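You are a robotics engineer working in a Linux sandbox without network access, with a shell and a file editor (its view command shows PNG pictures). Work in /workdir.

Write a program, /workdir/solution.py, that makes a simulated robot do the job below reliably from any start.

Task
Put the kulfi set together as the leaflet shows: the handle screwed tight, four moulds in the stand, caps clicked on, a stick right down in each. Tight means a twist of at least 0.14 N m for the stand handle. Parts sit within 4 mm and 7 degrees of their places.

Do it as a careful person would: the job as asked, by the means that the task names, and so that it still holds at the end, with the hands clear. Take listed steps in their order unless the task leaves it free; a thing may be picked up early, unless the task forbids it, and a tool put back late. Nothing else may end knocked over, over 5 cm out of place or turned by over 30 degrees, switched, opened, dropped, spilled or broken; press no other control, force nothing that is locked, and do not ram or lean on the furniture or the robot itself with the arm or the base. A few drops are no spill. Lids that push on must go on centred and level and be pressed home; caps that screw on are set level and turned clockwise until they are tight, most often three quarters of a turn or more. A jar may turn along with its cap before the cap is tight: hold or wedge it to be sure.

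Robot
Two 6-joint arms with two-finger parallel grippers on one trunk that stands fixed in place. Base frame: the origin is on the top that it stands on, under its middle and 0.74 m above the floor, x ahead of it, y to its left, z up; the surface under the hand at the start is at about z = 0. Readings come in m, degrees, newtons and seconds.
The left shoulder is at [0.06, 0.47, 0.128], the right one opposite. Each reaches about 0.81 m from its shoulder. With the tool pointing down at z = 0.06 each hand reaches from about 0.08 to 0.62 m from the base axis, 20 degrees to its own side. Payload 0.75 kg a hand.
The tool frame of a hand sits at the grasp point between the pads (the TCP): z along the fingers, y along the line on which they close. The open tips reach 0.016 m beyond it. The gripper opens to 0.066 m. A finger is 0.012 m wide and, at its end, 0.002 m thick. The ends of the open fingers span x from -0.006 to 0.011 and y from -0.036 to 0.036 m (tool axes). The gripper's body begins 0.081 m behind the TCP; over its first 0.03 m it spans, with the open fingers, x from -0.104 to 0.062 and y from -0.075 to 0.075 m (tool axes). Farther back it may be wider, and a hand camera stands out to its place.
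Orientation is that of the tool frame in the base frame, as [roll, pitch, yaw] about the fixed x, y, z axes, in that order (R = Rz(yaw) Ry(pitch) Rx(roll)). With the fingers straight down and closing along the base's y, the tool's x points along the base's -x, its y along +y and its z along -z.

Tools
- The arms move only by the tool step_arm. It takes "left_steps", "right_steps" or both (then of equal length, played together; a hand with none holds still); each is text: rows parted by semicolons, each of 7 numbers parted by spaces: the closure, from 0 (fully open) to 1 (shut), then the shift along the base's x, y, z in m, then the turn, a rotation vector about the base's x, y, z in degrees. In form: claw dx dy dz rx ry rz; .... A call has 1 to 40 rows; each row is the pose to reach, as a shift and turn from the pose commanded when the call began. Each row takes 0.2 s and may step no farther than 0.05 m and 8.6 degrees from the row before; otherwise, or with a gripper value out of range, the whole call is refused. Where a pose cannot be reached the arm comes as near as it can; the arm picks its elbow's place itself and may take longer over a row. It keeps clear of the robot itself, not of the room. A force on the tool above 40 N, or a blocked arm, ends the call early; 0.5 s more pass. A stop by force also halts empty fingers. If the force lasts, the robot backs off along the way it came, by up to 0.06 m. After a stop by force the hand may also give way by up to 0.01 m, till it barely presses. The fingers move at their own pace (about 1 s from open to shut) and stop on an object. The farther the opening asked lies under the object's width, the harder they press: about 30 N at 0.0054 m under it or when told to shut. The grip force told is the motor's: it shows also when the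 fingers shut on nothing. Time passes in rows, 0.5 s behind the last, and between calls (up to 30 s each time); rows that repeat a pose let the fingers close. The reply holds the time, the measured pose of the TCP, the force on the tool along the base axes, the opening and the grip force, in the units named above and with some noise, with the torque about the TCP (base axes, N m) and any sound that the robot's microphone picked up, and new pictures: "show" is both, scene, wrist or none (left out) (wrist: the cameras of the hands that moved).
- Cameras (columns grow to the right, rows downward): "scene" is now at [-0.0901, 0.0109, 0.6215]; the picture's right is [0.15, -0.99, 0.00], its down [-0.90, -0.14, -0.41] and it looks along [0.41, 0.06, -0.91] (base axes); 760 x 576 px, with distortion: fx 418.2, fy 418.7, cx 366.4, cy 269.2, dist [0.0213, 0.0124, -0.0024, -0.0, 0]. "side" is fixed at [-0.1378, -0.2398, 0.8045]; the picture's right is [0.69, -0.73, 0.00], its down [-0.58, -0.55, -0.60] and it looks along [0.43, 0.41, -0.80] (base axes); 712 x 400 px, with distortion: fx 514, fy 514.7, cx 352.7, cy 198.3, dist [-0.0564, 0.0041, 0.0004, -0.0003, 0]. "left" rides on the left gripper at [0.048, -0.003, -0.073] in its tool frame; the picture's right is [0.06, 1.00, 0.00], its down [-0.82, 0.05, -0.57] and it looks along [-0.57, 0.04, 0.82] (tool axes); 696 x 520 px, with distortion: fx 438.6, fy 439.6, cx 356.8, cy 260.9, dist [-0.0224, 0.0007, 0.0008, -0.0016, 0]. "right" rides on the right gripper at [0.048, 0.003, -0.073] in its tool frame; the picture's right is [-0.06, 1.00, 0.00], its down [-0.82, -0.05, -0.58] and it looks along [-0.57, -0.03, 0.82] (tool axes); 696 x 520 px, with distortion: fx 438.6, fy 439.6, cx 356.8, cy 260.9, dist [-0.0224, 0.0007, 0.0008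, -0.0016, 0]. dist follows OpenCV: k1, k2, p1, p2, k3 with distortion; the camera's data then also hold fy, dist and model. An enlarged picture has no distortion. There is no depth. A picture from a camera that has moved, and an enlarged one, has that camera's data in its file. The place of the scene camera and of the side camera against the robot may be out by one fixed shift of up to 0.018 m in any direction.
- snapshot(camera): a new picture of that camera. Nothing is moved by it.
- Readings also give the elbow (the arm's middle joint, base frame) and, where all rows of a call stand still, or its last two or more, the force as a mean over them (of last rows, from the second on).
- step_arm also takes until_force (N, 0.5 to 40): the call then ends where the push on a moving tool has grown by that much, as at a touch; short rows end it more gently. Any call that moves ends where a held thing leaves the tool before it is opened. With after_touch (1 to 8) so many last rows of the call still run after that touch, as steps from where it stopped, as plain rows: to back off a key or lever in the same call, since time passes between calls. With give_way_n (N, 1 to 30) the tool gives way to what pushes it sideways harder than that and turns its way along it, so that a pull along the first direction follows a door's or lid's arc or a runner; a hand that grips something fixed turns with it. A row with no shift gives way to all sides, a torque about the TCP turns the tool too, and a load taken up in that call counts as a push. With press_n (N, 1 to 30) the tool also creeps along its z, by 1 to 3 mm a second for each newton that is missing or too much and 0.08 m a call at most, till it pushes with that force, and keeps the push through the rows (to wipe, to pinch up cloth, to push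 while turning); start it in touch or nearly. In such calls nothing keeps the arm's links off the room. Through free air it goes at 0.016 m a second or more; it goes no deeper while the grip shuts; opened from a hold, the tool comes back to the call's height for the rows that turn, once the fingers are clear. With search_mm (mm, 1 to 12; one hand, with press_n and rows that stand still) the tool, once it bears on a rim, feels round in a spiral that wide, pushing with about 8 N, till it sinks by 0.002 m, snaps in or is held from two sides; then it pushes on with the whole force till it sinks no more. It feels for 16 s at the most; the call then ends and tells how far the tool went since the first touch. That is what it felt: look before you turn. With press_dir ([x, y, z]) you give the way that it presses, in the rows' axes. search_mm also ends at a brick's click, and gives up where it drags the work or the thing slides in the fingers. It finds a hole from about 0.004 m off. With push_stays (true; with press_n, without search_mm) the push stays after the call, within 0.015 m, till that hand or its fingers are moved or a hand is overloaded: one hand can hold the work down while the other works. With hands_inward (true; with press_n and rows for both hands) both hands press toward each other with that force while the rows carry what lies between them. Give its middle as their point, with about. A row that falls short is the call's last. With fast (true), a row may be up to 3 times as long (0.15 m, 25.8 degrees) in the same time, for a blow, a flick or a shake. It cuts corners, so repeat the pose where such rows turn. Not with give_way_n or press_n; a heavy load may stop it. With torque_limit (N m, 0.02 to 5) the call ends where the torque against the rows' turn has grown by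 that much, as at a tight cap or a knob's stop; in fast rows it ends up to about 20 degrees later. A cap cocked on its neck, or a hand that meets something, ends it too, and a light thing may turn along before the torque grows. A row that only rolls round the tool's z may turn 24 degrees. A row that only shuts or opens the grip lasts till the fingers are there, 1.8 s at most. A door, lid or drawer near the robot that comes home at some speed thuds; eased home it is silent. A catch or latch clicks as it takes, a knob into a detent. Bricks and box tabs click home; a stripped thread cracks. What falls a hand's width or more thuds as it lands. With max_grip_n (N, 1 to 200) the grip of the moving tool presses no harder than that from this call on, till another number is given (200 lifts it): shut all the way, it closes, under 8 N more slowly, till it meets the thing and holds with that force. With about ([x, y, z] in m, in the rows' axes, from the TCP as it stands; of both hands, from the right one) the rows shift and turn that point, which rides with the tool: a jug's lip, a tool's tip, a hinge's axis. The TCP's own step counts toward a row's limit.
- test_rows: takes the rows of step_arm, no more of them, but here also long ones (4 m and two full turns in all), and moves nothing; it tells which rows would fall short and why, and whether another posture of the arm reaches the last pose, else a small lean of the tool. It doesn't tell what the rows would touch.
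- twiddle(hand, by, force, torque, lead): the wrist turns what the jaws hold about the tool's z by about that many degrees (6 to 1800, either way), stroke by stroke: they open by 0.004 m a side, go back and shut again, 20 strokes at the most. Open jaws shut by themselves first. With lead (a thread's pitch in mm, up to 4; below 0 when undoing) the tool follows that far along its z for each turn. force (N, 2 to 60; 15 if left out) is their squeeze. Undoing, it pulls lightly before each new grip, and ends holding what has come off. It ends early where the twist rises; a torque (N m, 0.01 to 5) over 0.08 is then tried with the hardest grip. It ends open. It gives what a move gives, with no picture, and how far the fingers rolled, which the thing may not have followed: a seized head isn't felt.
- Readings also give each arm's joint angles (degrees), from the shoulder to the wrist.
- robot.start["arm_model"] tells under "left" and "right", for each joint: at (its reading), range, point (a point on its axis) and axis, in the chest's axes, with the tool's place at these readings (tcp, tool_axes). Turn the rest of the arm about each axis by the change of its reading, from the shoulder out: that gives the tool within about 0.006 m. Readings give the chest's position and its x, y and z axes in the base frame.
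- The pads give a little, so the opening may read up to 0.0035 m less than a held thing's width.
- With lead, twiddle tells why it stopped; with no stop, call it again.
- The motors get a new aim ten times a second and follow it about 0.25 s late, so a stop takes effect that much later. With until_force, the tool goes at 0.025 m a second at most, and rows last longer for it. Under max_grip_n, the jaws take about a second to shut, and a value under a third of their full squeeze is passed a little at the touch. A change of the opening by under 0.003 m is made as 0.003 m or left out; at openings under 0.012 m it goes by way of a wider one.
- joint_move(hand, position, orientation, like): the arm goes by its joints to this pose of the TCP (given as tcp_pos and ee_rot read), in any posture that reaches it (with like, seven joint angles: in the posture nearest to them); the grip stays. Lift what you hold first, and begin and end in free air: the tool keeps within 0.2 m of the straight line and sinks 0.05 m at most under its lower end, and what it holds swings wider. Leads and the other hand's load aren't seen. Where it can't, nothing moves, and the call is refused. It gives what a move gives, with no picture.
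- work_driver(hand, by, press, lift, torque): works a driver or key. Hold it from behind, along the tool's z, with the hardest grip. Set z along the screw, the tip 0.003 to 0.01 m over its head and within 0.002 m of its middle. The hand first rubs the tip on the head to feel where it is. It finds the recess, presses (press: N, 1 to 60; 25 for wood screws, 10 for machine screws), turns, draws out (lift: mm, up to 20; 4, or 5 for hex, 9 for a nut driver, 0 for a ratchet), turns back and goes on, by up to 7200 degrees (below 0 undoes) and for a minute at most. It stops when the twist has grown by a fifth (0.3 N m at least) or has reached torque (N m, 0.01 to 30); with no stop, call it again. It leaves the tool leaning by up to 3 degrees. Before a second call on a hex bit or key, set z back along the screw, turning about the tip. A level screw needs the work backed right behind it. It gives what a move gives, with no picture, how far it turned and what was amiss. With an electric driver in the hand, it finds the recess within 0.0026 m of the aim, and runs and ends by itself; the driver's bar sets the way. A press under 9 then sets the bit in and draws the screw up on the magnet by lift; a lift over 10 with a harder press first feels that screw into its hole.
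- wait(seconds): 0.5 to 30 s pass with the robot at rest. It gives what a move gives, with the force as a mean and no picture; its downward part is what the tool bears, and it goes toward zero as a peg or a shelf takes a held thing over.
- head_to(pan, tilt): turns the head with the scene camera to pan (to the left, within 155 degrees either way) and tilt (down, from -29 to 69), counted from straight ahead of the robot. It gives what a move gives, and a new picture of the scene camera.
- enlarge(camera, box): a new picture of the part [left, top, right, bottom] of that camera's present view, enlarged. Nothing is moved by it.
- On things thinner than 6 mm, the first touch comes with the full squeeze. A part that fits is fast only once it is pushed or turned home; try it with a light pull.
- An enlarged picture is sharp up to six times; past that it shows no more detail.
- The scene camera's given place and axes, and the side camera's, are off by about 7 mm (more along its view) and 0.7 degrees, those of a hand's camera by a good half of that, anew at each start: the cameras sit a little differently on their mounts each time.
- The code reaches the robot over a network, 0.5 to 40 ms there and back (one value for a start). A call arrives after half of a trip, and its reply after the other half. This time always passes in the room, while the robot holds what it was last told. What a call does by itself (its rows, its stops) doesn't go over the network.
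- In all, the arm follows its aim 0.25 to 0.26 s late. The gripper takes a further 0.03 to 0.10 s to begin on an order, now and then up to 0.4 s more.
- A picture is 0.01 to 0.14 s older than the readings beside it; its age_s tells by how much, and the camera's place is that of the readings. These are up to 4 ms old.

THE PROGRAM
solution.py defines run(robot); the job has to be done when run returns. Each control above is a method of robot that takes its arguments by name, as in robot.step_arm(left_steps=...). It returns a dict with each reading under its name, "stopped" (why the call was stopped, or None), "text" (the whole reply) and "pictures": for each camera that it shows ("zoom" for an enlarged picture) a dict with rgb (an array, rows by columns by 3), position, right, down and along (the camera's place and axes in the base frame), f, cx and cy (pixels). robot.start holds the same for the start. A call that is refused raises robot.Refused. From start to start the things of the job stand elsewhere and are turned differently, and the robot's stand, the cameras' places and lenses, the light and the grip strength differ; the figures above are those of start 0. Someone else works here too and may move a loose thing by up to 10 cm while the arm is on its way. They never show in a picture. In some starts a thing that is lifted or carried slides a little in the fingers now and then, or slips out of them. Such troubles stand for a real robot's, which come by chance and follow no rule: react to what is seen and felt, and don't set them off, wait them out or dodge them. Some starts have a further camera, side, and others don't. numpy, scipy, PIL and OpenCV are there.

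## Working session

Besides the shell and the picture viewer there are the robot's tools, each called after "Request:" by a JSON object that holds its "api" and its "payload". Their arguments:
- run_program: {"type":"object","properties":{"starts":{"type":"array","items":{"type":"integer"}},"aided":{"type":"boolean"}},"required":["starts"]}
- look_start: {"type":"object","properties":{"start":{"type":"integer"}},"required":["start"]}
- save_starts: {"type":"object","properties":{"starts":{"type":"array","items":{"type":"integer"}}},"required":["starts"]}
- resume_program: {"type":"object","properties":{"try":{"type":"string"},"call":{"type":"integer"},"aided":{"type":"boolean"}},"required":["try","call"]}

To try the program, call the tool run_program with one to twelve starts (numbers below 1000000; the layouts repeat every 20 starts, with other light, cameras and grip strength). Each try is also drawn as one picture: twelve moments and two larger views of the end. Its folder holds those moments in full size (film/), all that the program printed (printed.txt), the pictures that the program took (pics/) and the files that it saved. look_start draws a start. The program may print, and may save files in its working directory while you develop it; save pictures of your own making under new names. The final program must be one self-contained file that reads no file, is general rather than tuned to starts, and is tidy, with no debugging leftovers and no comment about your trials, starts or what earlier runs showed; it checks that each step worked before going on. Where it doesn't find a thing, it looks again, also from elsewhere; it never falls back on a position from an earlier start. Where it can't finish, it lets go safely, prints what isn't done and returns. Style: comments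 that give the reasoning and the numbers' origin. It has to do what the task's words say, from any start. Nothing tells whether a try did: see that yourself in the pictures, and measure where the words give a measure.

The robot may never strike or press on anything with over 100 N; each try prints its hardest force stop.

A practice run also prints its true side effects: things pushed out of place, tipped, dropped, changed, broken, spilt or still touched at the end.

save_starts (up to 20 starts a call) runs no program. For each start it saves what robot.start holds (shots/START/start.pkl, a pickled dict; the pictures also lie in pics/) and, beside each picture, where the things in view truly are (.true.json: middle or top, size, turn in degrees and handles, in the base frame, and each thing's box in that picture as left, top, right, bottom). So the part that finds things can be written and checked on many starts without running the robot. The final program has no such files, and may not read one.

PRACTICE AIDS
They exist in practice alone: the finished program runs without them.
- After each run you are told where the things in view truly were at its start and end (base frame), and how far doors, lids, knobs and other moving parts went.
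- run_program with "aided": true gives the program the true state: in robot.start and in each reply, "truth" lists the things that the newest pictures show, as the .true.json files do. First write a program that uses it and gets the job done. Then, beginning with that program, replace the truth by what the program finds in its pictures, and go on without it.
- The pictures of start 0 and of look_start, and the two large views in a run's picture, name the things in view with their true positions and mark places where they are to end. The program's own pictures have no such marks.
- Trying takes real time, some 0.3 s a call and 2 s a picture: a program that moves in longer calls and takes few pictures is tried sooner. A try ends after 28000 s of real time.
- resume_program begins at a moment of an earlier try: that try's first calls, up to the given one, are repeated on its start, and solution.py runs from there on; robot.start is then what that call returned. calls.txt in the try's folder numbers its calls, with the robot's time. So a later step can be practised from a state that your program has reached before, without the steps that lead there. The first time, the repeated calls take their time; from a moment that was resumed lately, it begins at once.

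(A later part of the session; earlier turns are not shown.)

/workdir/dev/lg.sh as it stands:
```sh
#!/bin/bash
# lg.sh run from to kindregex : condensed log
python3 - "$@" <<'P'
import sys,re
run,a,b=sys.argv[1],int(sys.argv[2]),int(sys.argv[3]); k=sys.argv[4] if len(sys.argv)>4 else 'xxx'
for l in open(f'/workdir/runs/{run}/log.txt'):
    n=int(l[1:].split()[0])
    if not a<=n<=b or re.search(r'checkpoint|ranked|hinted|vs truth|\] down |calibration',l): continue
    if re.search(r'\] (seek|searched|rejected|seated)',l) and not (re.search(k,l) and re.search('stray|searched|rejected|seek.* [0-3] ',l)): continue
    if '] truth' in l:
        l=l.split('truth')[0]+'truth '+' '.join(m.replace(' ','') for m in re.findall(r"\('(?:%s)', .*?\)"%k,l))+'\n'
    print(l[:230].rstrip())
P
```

View /workdir/m.png

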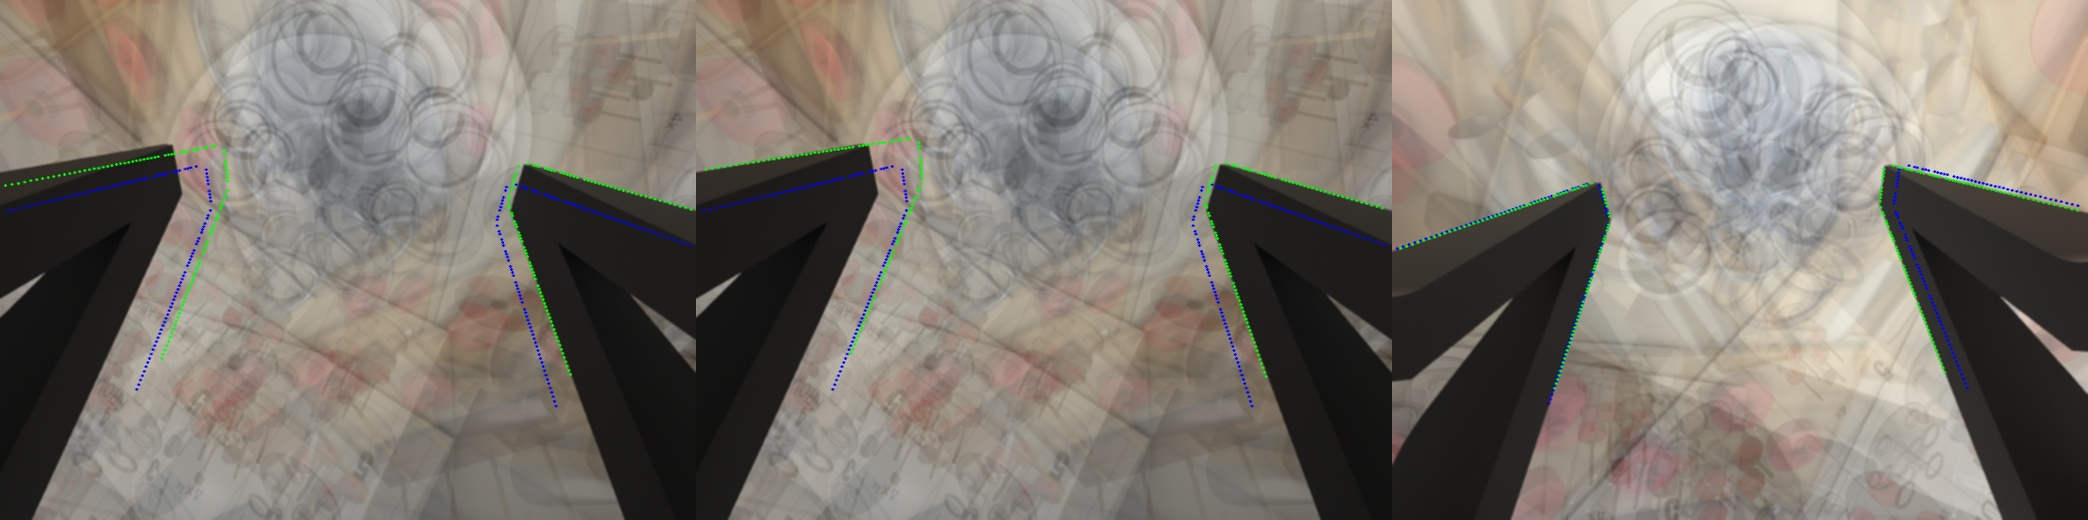

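```bash
cd /workdir; ls runs/034_start283/pics | head -40; cat runs/034_start283/pics/$(ls runs/034_start283/pics | grep left.json | head -2 | tail -1); head -60 runs/034_start283/calls.txt | tr '\n' ';'; sed -n 1,400p src/p1*.py
```

```text
000_left.json
000_left.png
000_right.json
000_right.png
000_scene.json
000_scene.png
000_side.json
000_side.png
007_scene.json
007_scene.png
008_zoom.json
008_zoom.png
009_zoom.json
009_zoom.png
010_zoom.json
010_zoom.png
011_zoom.json
011_zoom.png
012_zoom.json
012_zoom.png
013_zoom.json
013_zoom.png
014_zoom.json
014_zoom.png
019_left.json
019_left.png
023_left.json
023_left.png
027_left.json
027_left.png
030_left.json
030_left.png
034_left.json
034_left.png
038_left.json
038_left.png
042_left.json
042_left.png
049_right.json
049_right.png
{"position": [0.2032, 0.2407, 0.1808], "right": [0.7856, 0.0114, 0.6186], "down": [-0.4732, -0.6331, 0.6126], "along": [0.3986, -0.774, -0.492], "f": 438.6, "cx": 356.8, "cy": 260.9, "fy": 439.6, "dist": [-0.0224, 0.0007, 0.0008, -0.0016, 0], "model": "radial", "age_s": 0.043}1 5.2 s step_arm;2 5.9 s joint_move;3 10.8 s step_arm;4 11.6 s joint_move;5 12.7 s head_to;6 12.8 s enlarge;7 12.9 s enlarge;8 13.0 s enlarge;9 13.0 s enlarge;10 13.1 s enlarge;11 13.2 s enlarge;12 27.2 s enlarge;13 33.4 s step_arm;14 34.4 s wait;15 34.5 s snapshot;16 38.7 s step_arm;17 39.7 s wait;18 39.7 s snapshot;19 45.8 s step_arm;20 46.8 s wait;21 46.8 s snapshot;22 49.4 s step_arm;23 50.4 s wait;24 50.4 s snapshot;25 54.4 s step_arm;26 55.4 s wait;27 55.4 s snapshot;28 59.0 s step_arm;29 60.0 s wait;30 60.1 s snapshot;31 67.2 s step_arm;32 68.3 s wait;33 68.3 s snapshot;34 76.0 s step_arm;35 76.8 s joint_move;36 84.3 s step_arm;37 85.3 s wait;38 85.4 s snapshot;39 88.5 s step_arm;40 89.6 s wait;41 89.6 s snapshot;42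 94.0 s step_arm;43 95.0 s wait;44 95.0 s snapshot;45 100.9 s step_arm;46 102.0 s wait;47 102.0 s snapshot;48 104.9 s step_arm;49 105.9 s wait;50 105.9 s snapshot;51 111.2 s step_arm;52 112.2 s wait;53 112.2 s snapshot;54 116.5 s step_arm;55 117.5 s wait;56 117.5 s snapshot;57 126.4 s step_arm;58 127.1 s joint_move;59 127.3 s enlarge;60 127.8 s enlarge;"""Puts the kulfi set together in the leaflet's order: handle, four moulds, four caps, four sticks.

The cameras give no depth, so each thing is a known shape whose edges are fitted to the pictures.
The arms' readings are some millimetres and degrees out, so the arms and the head are first
calibrated on the stand; after that each grip and each insertion is aimed from a close look.
Every step is checked by sight, touch or sound. A check that fails raises Trouble, upon which the
hands are cleared, the table is looked over again, and the work goes on from what is seen there.
"""
import collections
import copy
import itertools

import cv2
import numpy as np
from scipy.optimize import least_squares
from scipy.sparse.csgraph import dijkstra
from scipy.spatial.distance import cdist
from scipy.spatial.transform import Rotation

MM = 1e-3
DEG = np.pi / 180
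X, Y, Z = np.eye(3)


class Trouble(Exception):
    """A step did not work out: the scene has to be looked at afresh."""


def first(item):
    return item[0]


def second(item):
    return item[1]


# ---------------------------------------------------------------------------------------------
# Poses: 4 x 4 matrices; small differences between them as (shift, rotation vector), base axes
# ---------------------------------------------------------------------------------------------

def rot(vector):
    return cv2.Rodrigues(np.asarray(vector, float))[0]


def pose(R=None, p=(0, 0, 0)):
    T = np.eye(4)
    if R is not None:
        T[:3, :3] = R
    T[:3, 3] = p
    return T


def shift(p):
    return pose(None, p)


def lifted(T, height):
    return shift(height * Z) @ T


def spin(angle):
    return pose(rot(angle * Z))


def inv(T):
    return pose(T[:3, :3].T, -T[:3, :3].T @ T[:3, 3])


def place(T, points):
    """Points moved by a pose, or one point moved by each of many poses."""
    return np.asarray(points) @ np.swapaxes(T[..., :3, :3], -1, -2) + T[..., :3, 3]


def nudge(T, step):
    return pose(rot(step[3:]) @ T[:3, :3], T[:3, 3] + step[:3])


def gap(A, B):
    """The step that nudges pose A onto pose B."""
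    return np.r_[B[:3, 3] - A[:3, 3], Rotation.from_matrix(B[:3, :3] @ A[:3, :3].T).as_rotvec()]


def turned_about(point, vector):
    return shift(point) @ pose(rot(vector)) @ shift(-point)


def unit(v):
    return v / (np.linalg.norm(v, axis=-1, keepdims=True) + 1e-12)


def angle_between(a, b):
    return np.arccos(np.clip(unit(a) @ unit(b), -1, 1))


def swing(a, b):
    """The shortest rotation that takes direction a to direction b."""
    return rot(unit(np.cross(a, b)) * angle_between(a, b))


def heading_of(v):
    return np.arctan2(v[1], v[0])


def on_table(T):
    """The same place and turn, but level and on the table top."""
    return shift(T[:3, 3] * (1, 1, 0)) @ spin(heading_of(T[:3, 0]))


def hand_axes(heading, tilt):
    """Fingers down but for a lean towards the heading; they close level, the camera is behind."""
    return rot(heading * Z) @ rot(-tilt * Y) @ np.diag([-1.0, 1.0, -1.0])


def belief(across, along, tilt, twist, R=np.eye(3), pivot=np.zeros(3)):
    """Information matrix of a pose that is known to these tolerances about the z axis of R.

    The shifts are those of the pivot, a point given from the pose's origin in base axes.
    """
    at_pivot = np.eye(6)
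    at_pivot[:3, 3:] = np.cross(np.eye(3), pivot).T
    axes = np.kron(np.eye(2), R.T) @ at_pivot
    return axes.T @ np.diag(np.array([across, across, along, tilt, tilt, twist]) ** -2.0) @ axes


# ---------------------------------------------------------------------------------------------
# Shapes
# ---------------------------------------------------------------------------------------------

RIM, SIDE = 1, 2    # a profile's corner shows as a circle; the band after it shows as an outline


def outside(*excess):
    """Distance to a box or cylinder, from how far a point lies beyond it along each of its axes."""
    excess = np.array(excess)
    return np.linalg.norm(np.maximum(excess, 0), axis=0) + np.minimum(excess.max(axis=0), 0)


class Turned:
    """A body made of solids of revolution, each (x, y, profile of (radius, height, flags)) in mm.

    `bulk` is a few cylinders (x, y, radius, bottom, top) round it, for keeping clear of it.
    """

    def __init__(self, solids, bulk):
        self.solids = solids
        self.corners = np.array([(x, y, r, z) for x, y, row in solids for r, z, _ in row]) * MM
        self.flags = np.array([flag for _, _, row in solids for _, _, flag in row])
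        ends = np.cumsum([len(row) for _, _, row in solids]) - 1
        self.bands = np.setdiff1d(np.arange(len(self.flags)), ends)
        self.bulk = np.array(bulk) * MM
        self.skin = np.array([(x + r * np.cos(a), y + r * np.sin(a), z) for x, y, r, bottom, top in self.bulk
                              for z in np.linspace(bottom, top, 2 + int((top - bottom) / (14 * MM)))
                              for a in np.linspace(0, 2 * np.pi, 3 + int(r / (2.5 * MM)), endpoint=False)])
        self.height = self.corners[:, 3].max()
        self.middle = self.height / 2 * Z
        self.size = np.linalg.norm(self.skin - self.middle, axis=1).max()

    def distance(self, points):
        x, y, z = points.T[:, :, None]
        cx, cy, radius, bottom, top = self.bulk.T
        return outside(np.hypot(x - cx, y - cy) - radius, np.maximum(bottom - z, z - top)).min(axis=1)

    def edges(self, eye, step):
        """Points on the edges that show from the eye, and the edges' directions there."""
        points, tangents = [], []
        for x, y, r, z in self.corners[self.flags & RIM > 0]:
            a = np.linspace(0, 2 * np.pi, max(10, int(2 * np.pi * r / step)), endpoint=False)
            points.append(np.c_[x + r * np.cos(a), y + r * np.sin(a), np.full(len(a), z)])
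            tangents.append(np.c_[-np.sin(a), np.cos(a), np.zeros(len(a))])
        for i in np.flatnonzero(self.flags & SIDE):
            (x, y, r0, z0), (_, _, r1, z1) = self.corners[i:i + 2]
            to_eye = eye[:2] - (x, y)
            cosine = (r0 + (r1 - r0) / (z1 - z0) * (eye[2] - z0)) / (np.hypot(*to_eye) + 1e-9)
            if abs(cosine) >= 1:
                continue
            count = max(2, int(abs(z1 - z0) / step))
            for a in heading_of(to_eye) + np.arccos(cosine) * np.array([1, -1]):
                out = np.array([np.cos(a), np.sin(a), 0])
                line = (r1 - r0) * out + (z1 - z0) * Z
                points.append((x, y, z0) + r0 * out + np.outer(np.arange(0.5, count) / count, line))
                tangents.append(np.tile(unit(line), (count, 1)))
        points, tangents = np.concatenate(points), np.concatenate(tangents)
        shown = ~self.hides(eye, points)
        return points[shown], tangents[shown]

    def hides(self, eye, points):
        """Whether the ray from the eye meets one of the body's cones or flats before the point."""
        rays = unit(points - eye)
        reach = np.linalg.norm(points - eye, axis=1)[:, None] - 0.4 * MM
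        dx, dy, dz = rays.T[:, :, None]
        x, y, r0, z0 = self.corners[self.bands].T
        r1, z1 = self.corners[self.bands + 1, 2:].T
        ox, oy, flat = eye[0] - x, eye[1] - y, z0 == z1
        with np.errstate(all='ignore'):
            t = (z0 - eye[2]) / dz
            r = np.hypot(ox + t * dx, oy + t * dy)
            hit = flat & ((r - r0) * (r - r1) <= 0) & (t > 0) & (t < reach)
            slope = (r1 - r0) / (z1 - z0)
            r = r0 + slope * (eye[2] - z0)
            a = dx ** 2 + dy ** 2 - (slope * dz) ** 2
            b = ox * dx + oy * dy - r * slope * dz
            root = np.sqrt(b ** 2 - a * (ox ** 2 + oy ** 2 - r ** 2))
            for t in ((-b - root) / a, (-b + root) / a):
                z = eye[2] + t * dz
                hit |= ~flat & ((z - z0) * (z - z1) <= 0) & (t > 0) & (t < reach)
        return hit.any(axis=1)


class Wires:
    """A body known only by some straight edges, each a pair of points in mm."""

    def __init__(self, lines):
        self.lines = np.array(lines, float) * MM
        self.middle = self.lines.mean(axis=(0, 1))
        self.size = np.linalg.norm(self.lines - self.middle, axis=2).max()

    def edges(self, eye, step):
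        points, tangents = [], []
        for a, b in self.lines:
            count = max(4, int(np.linalg.norm(b - a) / step))
            points.append(a + np.outer(np.arange(1, count) / count, b - a))
            tangents.append(np.tile(unit(b - a), (count - 1, 1)))
        return np.concatenate(points), np.concatenate(tangents)


class Furniture(Wires):
    """A thing that is only kept clear of: edges to find it by, and boxes (two corners, mm) round it.

    The first box is its floor or body, the others stand on that.
    """

    def __init__(self, lines, boxes):
        super().__init__(lines)
        boxes = np.array(boxes) * MM
        self.low, self.high = boxes.min(axis=1), boxes.max(axis=1)
        self.boxes = np.array([list(itertools.product(*box.T)) for box in boxes])
        self.skin = np.concatenate(self.boxes)
        self.size = np.linalg.norm(self.skin - self.middle, axis=1).max()

    def distance(self, points):
        excess = np.maximum(self.low - points[:, None], points[:, None] - self.high)
        return outside(*np.moveaxis(excess, -1, 0)).min(axis=1)

    def hides(self, eye, points):
        """As for a turned body; a point that only just dips into a box is taken to rest on it."""
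        rays = unit(points - eye)[:, None] + 1e-9
        a, b = (self.low - eye) / rays, (self.high - eye) / rays
        enter, leave = np.minimum(a, b).max(axis=2), np.maximum(a, b).min(axis=2)
        reach = np.linalg.norm(points - eye, axis=1)[:, None] - 6 * MM
        return ((0 < enter) & (enter < leave) & (enter < reach)).any(axis=1)


def frame_lines(x, y, z, corner=0):
    """The sides of a level rectangle with these half sizes, less its rounded corners."""
    return np.array([[(-x + corner, side * y, z), (x - corner, side * y, z)] for side in (1, -1)]
                    + [[(side * x, -y + corner, z), (side * x, y - corner, z)] for side in (1, -1)], float)


def tray_with(x, y, lines, boxes):
    """A tray of these half sizes and what is built on it. Its floor is 4 mm thick, its rim 5 by 12 mm."""
    rims = ([[(-x, side * y, 0), (x, side * (y - 5), 12)] for side in (1, -1)]
            + [[(side * x, -y, 0), (side * (x - 5), y, 12)] for side in (1, -1)])
    return Furniture([*frame_lines(x, y, 1, 12), *frame_lines(x, y, 11, 12), *lines],
                     [[(-x, -y, 0), (x, y, 4)], *rims, *boxes])


# The parts' sizes, in mm, were measured by fitting these profiles to close pictures from many
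# sides. Each part's z is its axis, pointing up once it is in its place, from z = 0 at its foot.
RINGS = [(51 * np.cos(a), 51 * np.sin(a)) for a in np.array([45, 135, 225, 315]) * DEG]
STAND = Turned(
    [(0, 0, [(75.7, 0, RIM), (75.7, 4, RIM), (9, 4, RIM | SIDE), (9, 50, 0), (13, 50, 0),
             (13, 54, RIM), (3, 54, SIDE), (3, 62, 0), (2, 63, RIM), (0, 63, 0)])]
    + [(x, y, [(18.1, 50, RIM), (22.3, 50, RIM), (22.3, 53.4, 0), (22, 54, RIM), (19.1, 54, RIM),
               (18.1, 53.2, 0), (18.1, 50, 0)]) for x, y in RINGS]
    + [(x, y, [(17.6, 4, RIM), (17.6, 9, RIM), (15.8, 9, RIM), (12.8, 6, 0), (12.8, 4, RIM)])
       for x, y in RINGS],
    [(0, 0, 76, 0, 9), (0, 0, 13, 0, 54), (0, 0, 3, 54, 63)]
    + [(x * share, y * share, radius, 50, 54) for x, y in RINGS for share, radius in ((1, 22.3), (0.4, 6))])
HANDLE = Turned(
    [(0, 0, [(0, 0, 0), (9.5, 0, RIM | SIDE), (9.5, 11.6, RIM), (5, 16.2, RIM | SIDE), (5, 100, 0),
             (13.7, 103, RIM | SIDE), (13.7, 119, 0), (12.1, 121, RIM), (0, 121, 0)])],
    [(0, 0, 9.5, 0, 16), (0, 0, 5, 16, 100), (0, 0, 14, 100, 121)])
MOULD = Turned(
    [(0, 0, [(0, 0, 0), (11, 0, RIM | SIDE), (20, 74, SIDE), (20, 88, RIM), (19, 88, RIM),
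             (19, 74, 0), (10.4, 4.4, 0), (0, 4.4, 0)])],
    [(0, 0, 14, 0, 24), (0, 0, 17, 24, 49), (0, 0, 20, 49, 88)])
CAP = Turned(
    [(0, 0, [(3.3, 11, RIM), (21, 11, 0), (21, 0, RIM), (23.8, 0, RIM | SIDE), (23.8, 12.9, 0),
             (22.9, 14, RIM), (7.7, 14, RIM | SIDE), (7.7, 22, RIM), (5.4, 22, RIM), (3.3, 15, 0),
             (3.3, 11, 0)])],
    [(0, 0, 24, 0, 14), (0, 0, 8, 14, 22)])
STICK = Turned(
    [(0, 0, [(0, 0, 0), (1.7, 0, RIM), (2.5, 1.5, SIDE), (2.5, 133.5, 0), (1.7, 135, RIM),
             (0, 135, 0)])],
    [(0, 0, 2.5, 0, 135)])
# One tray carries a block with four holes for the sticks and a peg for the handle, the other a
# pair of cradles for each mould.
HOLES, PEG = [(x, -65) for x in (-95, -50, -5, 40)], (98, -65)
CRADLES = [(x, y) for x in (-64, 64) for y in (-40, 40)]
CAP_TRAY = tray_with(135, 115, frame_lines(87.5, 15.5, 36) + (-27.5, -65, 0),
                     [[(-115, -80.5, 0), (60, -49.5, 36)], [(95, -68, 0), (101, -62, 16)]])
MOULD_TRAY = tray_with(135, 95, [], [[(x + along - 3, y - half, 0), (x + along + 3, y + half, 26)]
                                     for x, y in CRADLES for along, half in ((-30.5, 25), (34.5, 32))])
# The leaflet is found by its outline and the lines between its drawings.
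LEAFLET = Furniture([[(0, y, low), (0, y, high)] for y, low, high in (
    (-210, 0, 290), (210, 0, 290), (101, 7, 269), (0, 138, 269), (-101, 138, 269), (-50, 7, 138))]
    + [[(0, -202, z), (0, 202, z)] for z in (0, 138, 269)], [[(-2, -212, -5), (42, 212, 305)]])
SHAPES = {'leaflet': LEAFLET, 'cap tray': CAP_TRAY, 'mould tray': MOULD_TRAY,
          'stand': STAND, 'handle': HANDLE, 'mould': MOULD, 'cap': CAP, 'stick': STICK}
# Where the parts end up, in mm in the stand's frame, in the order of the leaflet's steps.
SEATS = {'handle': [(0, 0, 54)], 'mould': [(x, y, 4) for x, y in RINGS],
         'cap': [(x, y, 82) for x, y in RINGS], 'stick': [(x, y, 8.4) for x, y in RINGS]}


def finger_corners(opening):
    """Corners of both fingers in the tool's frame, in mm: per finger its tip, waist and root.

    The tip and the waist were fitted to the hand cameras' pictures at several openings.
    """
    levels = [(15, -0.6, 9.3, 0, 1.4), (-25, -15.1, 17.3, 4, 19.3), (-50, -23, 23, 4, 24)]
    return np.array([[(x, side * (opening / 2 / MM - 0.4 + y), z) for z, x0, x1, y0, y1 in levels
                      for x in (x0, x1) for y in (y0, y1)] for side in (1, -1)])


def finger_edges(opening):
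    """The fingers' outline as their own camera sees it."""
    return Wires([(f[a], f[b]) for f in finger_corners(opening) for a, b in [(3, 7), (0, 4), (0, 2)]])


class Part:
    """One thing of the set: where it is, and whether a hand holds it or it is in its place."""

    def __init__(self, kind, T):
        self.kind, self.shape, self.T = kind, SHAPES[kind], T
        self.arm = self.grip = None     # the arm that holds it, and how
        self.seat = None        # which of its kind's seats it has on the stand, once it is there
        self.fast = False       # whether it is also screwed or clicked home, where that is needed
        self.stray = None       # until it has been seen from close by: the picture that showed it astray

    def centre(self):
        return place(self.T, self.shape.middle)

    def is_like(self, other):
        return (self.kind == other.kind and np.linalg.norm(self.centre() - other.centre()) < 8 * MM
                and abs(self.T[:3, 2] @ other.T[:3, 2]) > np.cos(12 * DEG))

    def sits_on(self, seat):
        """Whether it is in a seat of this pose. Until driven home, caps and handle rest 3 to 5 mm high."""
        off = self.centre() - place(seat, self.shape.middle)
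        return np.hypot(*off[:2]) < 6 * MM and abs(off[2]) < 7 * MM and angle_between(self.T[:3, 2], Z) < 7 * DEG


# ---------------------------------------------------------------------------------------------
# Seeing: a shape's edges are drawn into a picture and slid onto the edges found there
# ---------------------------------------------------------------------------------------------

def in_sight(eye, points, parts):
    """Which of the points none of the parts hides from the eye."""
    shown, rays = np.ones(len(points), bool), unit(points - eye)
    for part in parts:
        near = shown & (np.linalg.norm(np.cross(rays, part.centre() - eye), axis=1) < part.shape.size)
        if near.any():
            local = inv(part.T)
            shown[near] = ~part.shape.hides(place(local, eye), place(local, points[near]))
    return shown


class View:
    """A picture without its distortion, and the pose T of the camera that took it."""

    def __init__(self, picture, T=None):
        self.f = np.array([picture['f'], picture.get('fy', picture['f'])])
        self.c = np.array([picture['cx'], picture['cy']])
        self.size = np.array(picture['rgb'].shape[1::-1])
        rgb = picture['rgb']
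        if 'dist' in picture:
            K = np.array([[self.f[0], 0, self.c[0]], [0, self.f[1], self.c[1]], [0, 0, 1]])
            maps = cv2.initUndistortRectifyMap(K, np.array(picture['dist'], float), None, K,
                                               tuple(map(int, self.size)), cv2.CV_32FC1)
            rgb = cv2.remap(rgb, *maps, cv2.INTER_CUBIC, borderMode=cv2.BORDER_REPLICATE)
        self.rgb = cv2.GaussianBlur(rgb.astype(np.float32), (0, 0), 0.6)
        self.T = camera_pose(picture) if T is None else T
        self.masked = np.zeros(rgb.shape[:2], bool)     # pixels hidden by the robot itself
        self.changed = None                             # pixels that differ from an earlier picture
        self.maps = {}

    def pixels(self, points):
        local = place(inv(self.T), points)
        return local[..., :2] / np.maximum(local[..., 2:], 5 * MM) * self.f + self.c

    def rays(self, pixels):
        flat = (np.asarray(pixels) - self.c) / self.f
        return np.concatenate([flat, np.ones_like(flat[..., :1])], axis=-1) @ self.T[:3, :3].T

    def on_level(self, pixels, height):
        rays = self.rays(pixels)
        return self.T[:3, 3] + rays * (height - self.T[2, 3]) / rays[..., 2:]

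    def pixel_size(self, point):
        return np.linalg.norm(point - self.T[:3, 3]) / self.f[0]
```

```bash
cd /workdir; bash dev/lg.sh 034_start291 690 800 "stick" | cut -c1-200 | head -60; echo; bash dev/lg.sh 034_start278 0 100 "stand" | cut -c1-200 | head; ls runs/034_start278/ov | head -40 | tr '\n' ' '
```

```text
[692 1156s] sight stick 0.72 [0.3 1.8 0.2]mm [-0.2 -0.5  0.8]deg
[694 1158s] sight stick 0.65 [-0.9 -1.2  0.5]mm [ 0.1  0.2 -1. ]deg
[700 1165s] gripped stick 0.0034 [0.5 5.9 2.7]mm [ 0.9 -0.7  0.8]deg
[702 1166s] in hand stick 0.82 [0.3 0.4 1.6]mm [-0.1 -0.3  0.1]deg 0.0034
[704 1174s] in hand stick 0.82 [ 1.7  0.2 -2.7]mm [-0.   1.   0.1]deg 0.0036
[705 1174s] cap by head 0.76 [0.6 0.3 0. ]mm [-0.  -0.2  0. ]deg
[705 1174s] stick by head 0.83 [-0.5  0.2 -0. ]mm [0.7 0.2 0. ]deg
[717 1190s] landed [ 0.4 -0.3  0.2]mm [-0.7 -0.2  0.2]deg
[720 1194s] sight stick 0.8 [-0.2 -0.6  0.1]mm [ 0.1 -0.2  0. ]deg
[720 1194s] placed [ 0.6 -2.4  0.1]mm [ -0.1   0.5 102.1]deg
[720 1194s] PLAN stick 10.8 (378.2,-324.3,42.0) z(13.9,53.3,-0.27) right 90 0
[723 1202s] sight stick 0.6 [-4.1 -1.3 -0.3]mm [-0.9  0.3 -1.6]deg
[725 1204s] sight stick 0.56 [ 2.9  2.4 -1.2]mm [-1.1  0.2  1.7]deg
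[729 1209s] gripped stick 0.0034 [-0.5  2.7  4.8]mm [ 0.8 -0.5 -0.1]deg
[731 1211s] in hand stick 0.8 [-0.1  0.5 -4.6]mm [-0.   1.4  0.2]deg 0.0034
[733 1219s] in hand stick 0.81 [-0.5 -0.   0.6]mm [ 0.  -0.7  0. ]deg 0.0034
[734 1219s] cap by head 0.0 [0. 0. 0.]mm [ 0.  0. -0.]deg
[734 1219s] TROUBLE the stand is not where it was
[735 1219s] truth ('stick',[309,-67,76],0,-38.0) ('stick',[372,-101,75],3,-78.0) ('stick',[408,-38,76],1,141.0) ('stick',[341,-1,182],175,52.0)
[747 1232s] PLAN stick 9.8 (346.2,-1.8,118.0) z(-0.9,-0.2,1.00) right 92 0
[750 1248s] in hand stick 0.81 [0.1 0.2 1.2]mm [ 0.  -0.7  0.1]deg 0.0034
[751 1248s] cap by head 0.0 [0. 0. 0.]mm [-0. -0.  0.]deg
[751 1248s] TROUBLE the stand is not where it was
[752 1248s] truth ('stick',[309,-67,76],0,-38.0) ('stick',[372,-101,75],3,-78.0) ('stick',[408,-38,76],1,141.0) ('stick',[342,-1,180],177,54.0)
[764 1262s] PLAN stick 9.6 (346.6,-1.6,115.6) z(-0.3,-0.4,1.00) right 91 0
[767 1277s] in hand stick 0.8 [0.3 0.1 0.4]mm [-0.  -0.3  0. ]deg 0.0036
[768 1277s] cap by head 0.0 [0. 0. 0.]mm [-0.  0. -0.]deg
[768 1277s] TROUBLE the stand is not where it was
[769 1277s] truth ('stick',[309,-67,76],0,-38.0) ('stick',[372,-101,75],3,-78.0) ('stick',[408,-38,76],1,141.0) ('stick',[339,0,183],177,62.0)
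[781 1291s] PLAN stick 9.6 (343.1,-0.2,118.0) z(0.1,-0.5,1.00) right 91 0
[784 1306s] in hand stick 0.78 [0.3 0.2 0.8]mm [ 0.  -0.5  0.1]deg 0.0036
[785 1306s] cap by head 0.0 [0. 0. 0.]mm [ 0. -0. -0.]deg
[785 1306s] TROUBLE the stand is not where it was
[786 1306s] truth ('stick',[309,-67,76],0,-38.0) ('stick',[372,-101,75],3,-78.0) ('stick',[408,-38,76],1,141.0) ('stick',[343,-2,185],177,62.0)
[798 1320s] PLAN stick 9.5 (347.7,-2.0,120.0) z(-0.3,-0.3,1.00) right 90 0

[12 13s] watch stand 0.8 [-0.1 -0.2  0. ]mm [ 0. -0. -0.]deg
[33 71s] TROUBLE the left hand does not see the stand
[34 71s] truth ('stand',[297,34,32],0,-93.0)
[43 77s] watch stand 0.81 [-0.1 -0.2  0. ]mm [ 0. -0. -0.]deg
[93 213s] watch stand 0.81 [-0. -0.  0.]mm [ 0. -0.  0.]deg
0012_001a_wires_80.jpg 0012_002a_wires_78.jpg 0015_003a_stand_80.jpg 0015_004a_stand_80.jpg 0018_005a_stand_49.jpg 0018_006a_stand_49.jpg 0021_007a_stand_44.jpg 0021_008a_stand_47.jpg 0024_009a_stand_48.jpg 0024_010a_stand_50.jpg 0027_011a_stand_47.jpg 0027_012a_stand_59.jpg 0030_013a_stand_43.jpg 0030_014a_stand_43.jpg 0033_015a_stand_51.jpg 0033_016a_stand_52.jpg 0043_017a_wires_80.jpg 0043_018a_wires_78.jpg 0046_019a_stand_81.jpg 0046_020a_stand_81.jpg 0049_021a_stand_79.jpg 0049_022a_stand_79.jpg 0052_023a_stand_79.jpg 0052_024a_stand_79.jpg 0055_025a_stand_80.jpg 0055_026a_stand_80.jpg 0058_027a_stand_81.jpg 0058_028a_stand_80.jpg 0061_029a_stand_82.jpg 0061_030a_stand_82.jpg 0064_031a_stand_79.jpg 0064_032a_stand_79.jpg 0064_033a_wires_83.jpg 0064_034a_wires_83.jpg 0064_035a_wires_83.jpg 0069_036a_stand_79.jpg 0069_037a_stand_79.jpg 0072_038a_stand_77.jpg 0072_039a_stand_77.jpg 0075_040a_stand_78.jpg 
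```

```bash
cd /workdir; ls runs/034_start291/ov | grep -E "^07(05|34)"; sed -n 400,620p src/p1*.py; python - <<'E'
import cv2,numpy as np,glob
ims=[cv2.imread(f) for f in sorted(glob.glob('/workdir/runs/034_start291/ov/0734*'))[:1]+sorted(glob.glob('/workdir/runs/034_start291/ov/0705*'))[:1]]
cv2.imwrite('/workdir/m.png',np.hstack(ims))
E
ls runs/026_start240/pics | head -20
```

```text
0705_258a_cap_75.jpg
0705_259a_stick_82.jpg
0705_260a_stick_82.jpg
0705_261a_stick_82.jpg
0705_262a_stick_53.jpg
0705_263a_stick_82.jpg
0734_274a_cap_0.jpg
        return np.linalg.norm(point - self.T[:3, 3]) / self.f[0]

    def inside(self, pixels, border=4):
        return ((pixels > border) & (pixels < self.size - 1 - border)).all(axis=-1)

    def silhouette(self, points, margin=0):
        """The pixels that the convex body with these corners covers."""
        hull = cv2.convexHull(np.clip(self.pixels(points), -8000, 8000).astype(np.int32))
        covered = cv2.fillConvexPoly(np.zeros(self.masked.shape, np.uint8), hull, 1)
        return cv2.polylines(covered, [hull], True, 1, 2 * margin + 1) > 0

    def at(self, image, points):
        columns, rows = self.pixels(points).astype(int).T
        return image[rows, columns]

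    def shows(self, points, others):
        """Which points are in the picture, and hidden neither by the robot nor by the other parts."""
        shown = self.inside(self.pixels(points))
        shown[shown] = ~self.at(self.masked, points[shown])
        shown[shown] = in_sight(self.T[:3, 3], points[shown], others)
        return shown

    def outline(self, shape, T, others=(), spacing=4):
        """The shape's edge points that this picture shows, their pixels and the edges' normals."""
        step = spacing * self.pixel_size(place(T, shape.middle))
        points, tangents = shape.edges(place(inv(T), self.T[:3, 3]), step)
        points, tangents = place(T, points), tangents @ T[:3, :3].T
        pixels = self.pixels(points)
        along = (self.pixels(points + 0.1 * step * tangents) - pixels) / (0.1 * spacing)
        # A foreshortened edge keeps fewer of its points.
        kept = np.diff(np.linalg.norm(along, axis=1).clip(max=1).cumsum().round(), prepend=0) > 0
        kept[kept] = self.shows(points[kept], others)
        return points[kept], pixels[kept], unit(along[kept])[:, ::-1] * (1, -1)

    def focused(self, region):
        """A copy with all edges blurred away but those in and near this region."""
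        solid = (cv2.blur(region.astype(np.float32), (5, 5)) > 0.5).astype(np.float32)
        near = cv2.GaussianBlur(cv2.dilate(solid, np.ones((25, 25))), (0, 0), 3)
        view = copy.copy(self)
        view.rgb, view.maps = cv2.blendLinear(self.rgb, cv2.blur(self.rgb, (41, 41)), near, 1 - near), {}
        return view

    def match(self, pixels, normals, blur):
        """How far along each normal the picture's edge lies, and how sure that is (0 to 1).

        All edges within a few `blur` pixels get a vote, so none has to be chosen too early.
        """
        reach = max(3, 2.5 * blur) + 2
        offsets = np.arange(-reach, reach + 0.1, 0.5)
        profile = 0
        for aside in (-1.5, 0, 1.5):
            at = (pixels + aside * normals[:, ::-1] * (1, -1))[:, None] + offsets[:, None] * normals[:, None]
            profile += cv2.remap(self.rgb, at.astype(np.float32), None, cv2.INTER_LINEAR,
                                 borderMode=cv2.BORDER_REPLICATE) / 3
        slope = np.linalg.norm(profile[:, 2:] - profile[:, :-2], axis=2)
        a, b, c = slope[:, :-2], slope[:, 1:-1], slope[:, 2:]
        peak = (b > a) & (b >= c)
        where = offsets[2:-2] + 0.25 * peak * (a - c) / np.minimum(a - 2 * b + c, -1e-6)
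        # A slope of 8 grey levels a pixel counts half: the grain stays well under that.
        votes = peak * b ** 2 / (b ** 2 + 8 ** 2) * np.exp(-0.5 * (where / blur) ** 2)
        total = votes.sum(axis=1)
        return (votes * where).sum(axis=1) / (total + 1e-9), total / (total + 0.2)

    def edge_maps(self, shrink):
        """For eight directions, how much edge of that direction each pixel has over its surround."""
        if shrink not in self.maps:
            small = cv2.resize(self.rgb, None, fx=1 / shrink, fy=1 / shrink, interpolation=cv2.INTER_AREA)
            gx, gy = (cv2.Sobel(small, cv2.CV_32F, *order, scale=0.25) for order in ((1, 0), (0, 1)))
            xx, xy, yy = (gx * gx).sum(axis=2), (gx * gy).sum(axis=2), (gy * gy).sum(axis=2)
            self.maps[shrink] = []
            for a in np.arange(8) * np.pi / 8:
                share = np.cos(a) ** 2 * xx + np.sin(2 * a) * xy + np.sin(a) ** 2 * yy
                edge = (share / (xx + yy + 1e-6)) ** 4 * (xx + yy) / (xx + yy + 15 ** 2)
                edge = cv2.GaussianBlur(edge.astype(np.float32), (0, 0), 1)
                self.maps[shrink].append(edge - cv2.GaussianBlur(edge, (0, 0), 6))
        return self.maps[shrink]


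def camera_pose(picture):
    axes = np.array([picture['right'], picture['down'], picture['along']], float).T
    return pose(Rotation.from_matrix(axes).as_matrix(), picture['position'])


def slide(view, shape, guesses, reach, others=(), level=True, shrink=2):
    """Slides each guessed pose up to `reach` pixels to where it meets the most edges: merit and pose.

    A slid pose keeps its height if `level`, else it swings round the camera.
    """
    k = int(reach / shrink) + 1
    maps = [np.pad(edge, k + 1) for edge in view.edge_maps(shrink)]
    for T in guesses:
        _, pixels, normals = view.outline(shape, T, others, spacing=4 * shrink)
        if len(pixels) < 10:
            yield 0, T
            continue
        directions = np.round(np.arctan2(normals[:, 1], normals[:, 0]) * 8 / np.pi).astype(int) % 8
        total = np.zeros((2 * k + 1, 2 * k + 1), np.float32)
        for (u, v), d in zip(np.round((pixels + 0.5) / shrink + 0.5).astype(int), directions):
            total += maps[d][v:v + 2 * k + 1, u:u + 2 * k + 1]
        middle, eye = place(T, shape.middle), view.T[:3, 3]
        pixel = view.pixels(middle) + (np.array(np.unravel_index(total.argmax(), total.shape)[::-1]) - k) * shrink
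        if level:
            move = shift(view.on_level(pixel, middle[2]) - middle)
        else:
            move = shift(eye) @ pose(swing(middle - eye, view.rays(pixel))) @ shift(-eye)
        yield total.max() / np.sqrt(len(pixels)), move @ T     # what chance gives grows with the root


def search(*arguments, **options):
    """The slid poses, the best first."""
    return [T for _, T in sorted(slide(*arguments, **options), key=first, reverse=True)]


# A fitted pose, the share of its edge points that were found, and the number of these points.
Fit = collections.namedtuple('Fit', 'T share count')


def evidence(found, chance=0.45):
    """Edge points found beyond the share that chance gives, so a large fit beats a small, lucky one."""
    return (found.share - chance) * found.count


def fit(views, shape, T, trust, expected=None, others=(), blurs=(4, 3, 2, 1.5, 1, 1)):
    """Pulls pose T onto the pictures' edges.

    `trust` is the information matrix that holds it to the expected pose (T itself if not given).
    """
    expected = T if expected is None else expected
    for blur in np.repeat(blurs, 2):
        H, g, weights = trust.copy(), trust @ gap(T, expected), []
        for view in views:
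            points, pixels, normals = view.outline(shape, T, others)
            if len(points) < 5:
                continue
            miss, weight = view.match(pixels, normals, blur)
            local = place(inv(view.T), points)
            slant = -(normals * local[:, :2]).sum(axis=1) / local[:, 2]
            push = view.f[0] / local[:, 2:] * np.c_[normals, slant] @ view.T[:3, :3].T
            J = np.c_[push, np.cross(points - T[:3, 3], push)]
            weights.append(weight)
            weight = weight / (2 * blur) ** 2       # neighbouring points err together
            H += J.T @ (J * weight[:, None])
            g += J.T @ (weight * miss)
        if sum(map(len, weights)) < 15:
            return Fit(T, 0.0, 0)
        T, weights = nudge(T, np.linalg.solve(H, g)), np.concatenate(weights)
    return Fit(T, weights.mean(), len(weights))
000_left.json
000_left.png
000_right.json
000_right.png
000_scene.json
000_scene.png
000_side.json
000_side.png
007_scene.json
007_scene.png
008_zoom.json
008_zoom.png
009_zoom.json
009_zoom.png
010_zoom.json
010_zoom.png
011_zoom.json
011_zoom.png
012_zoom.json
012_zoom.png
```

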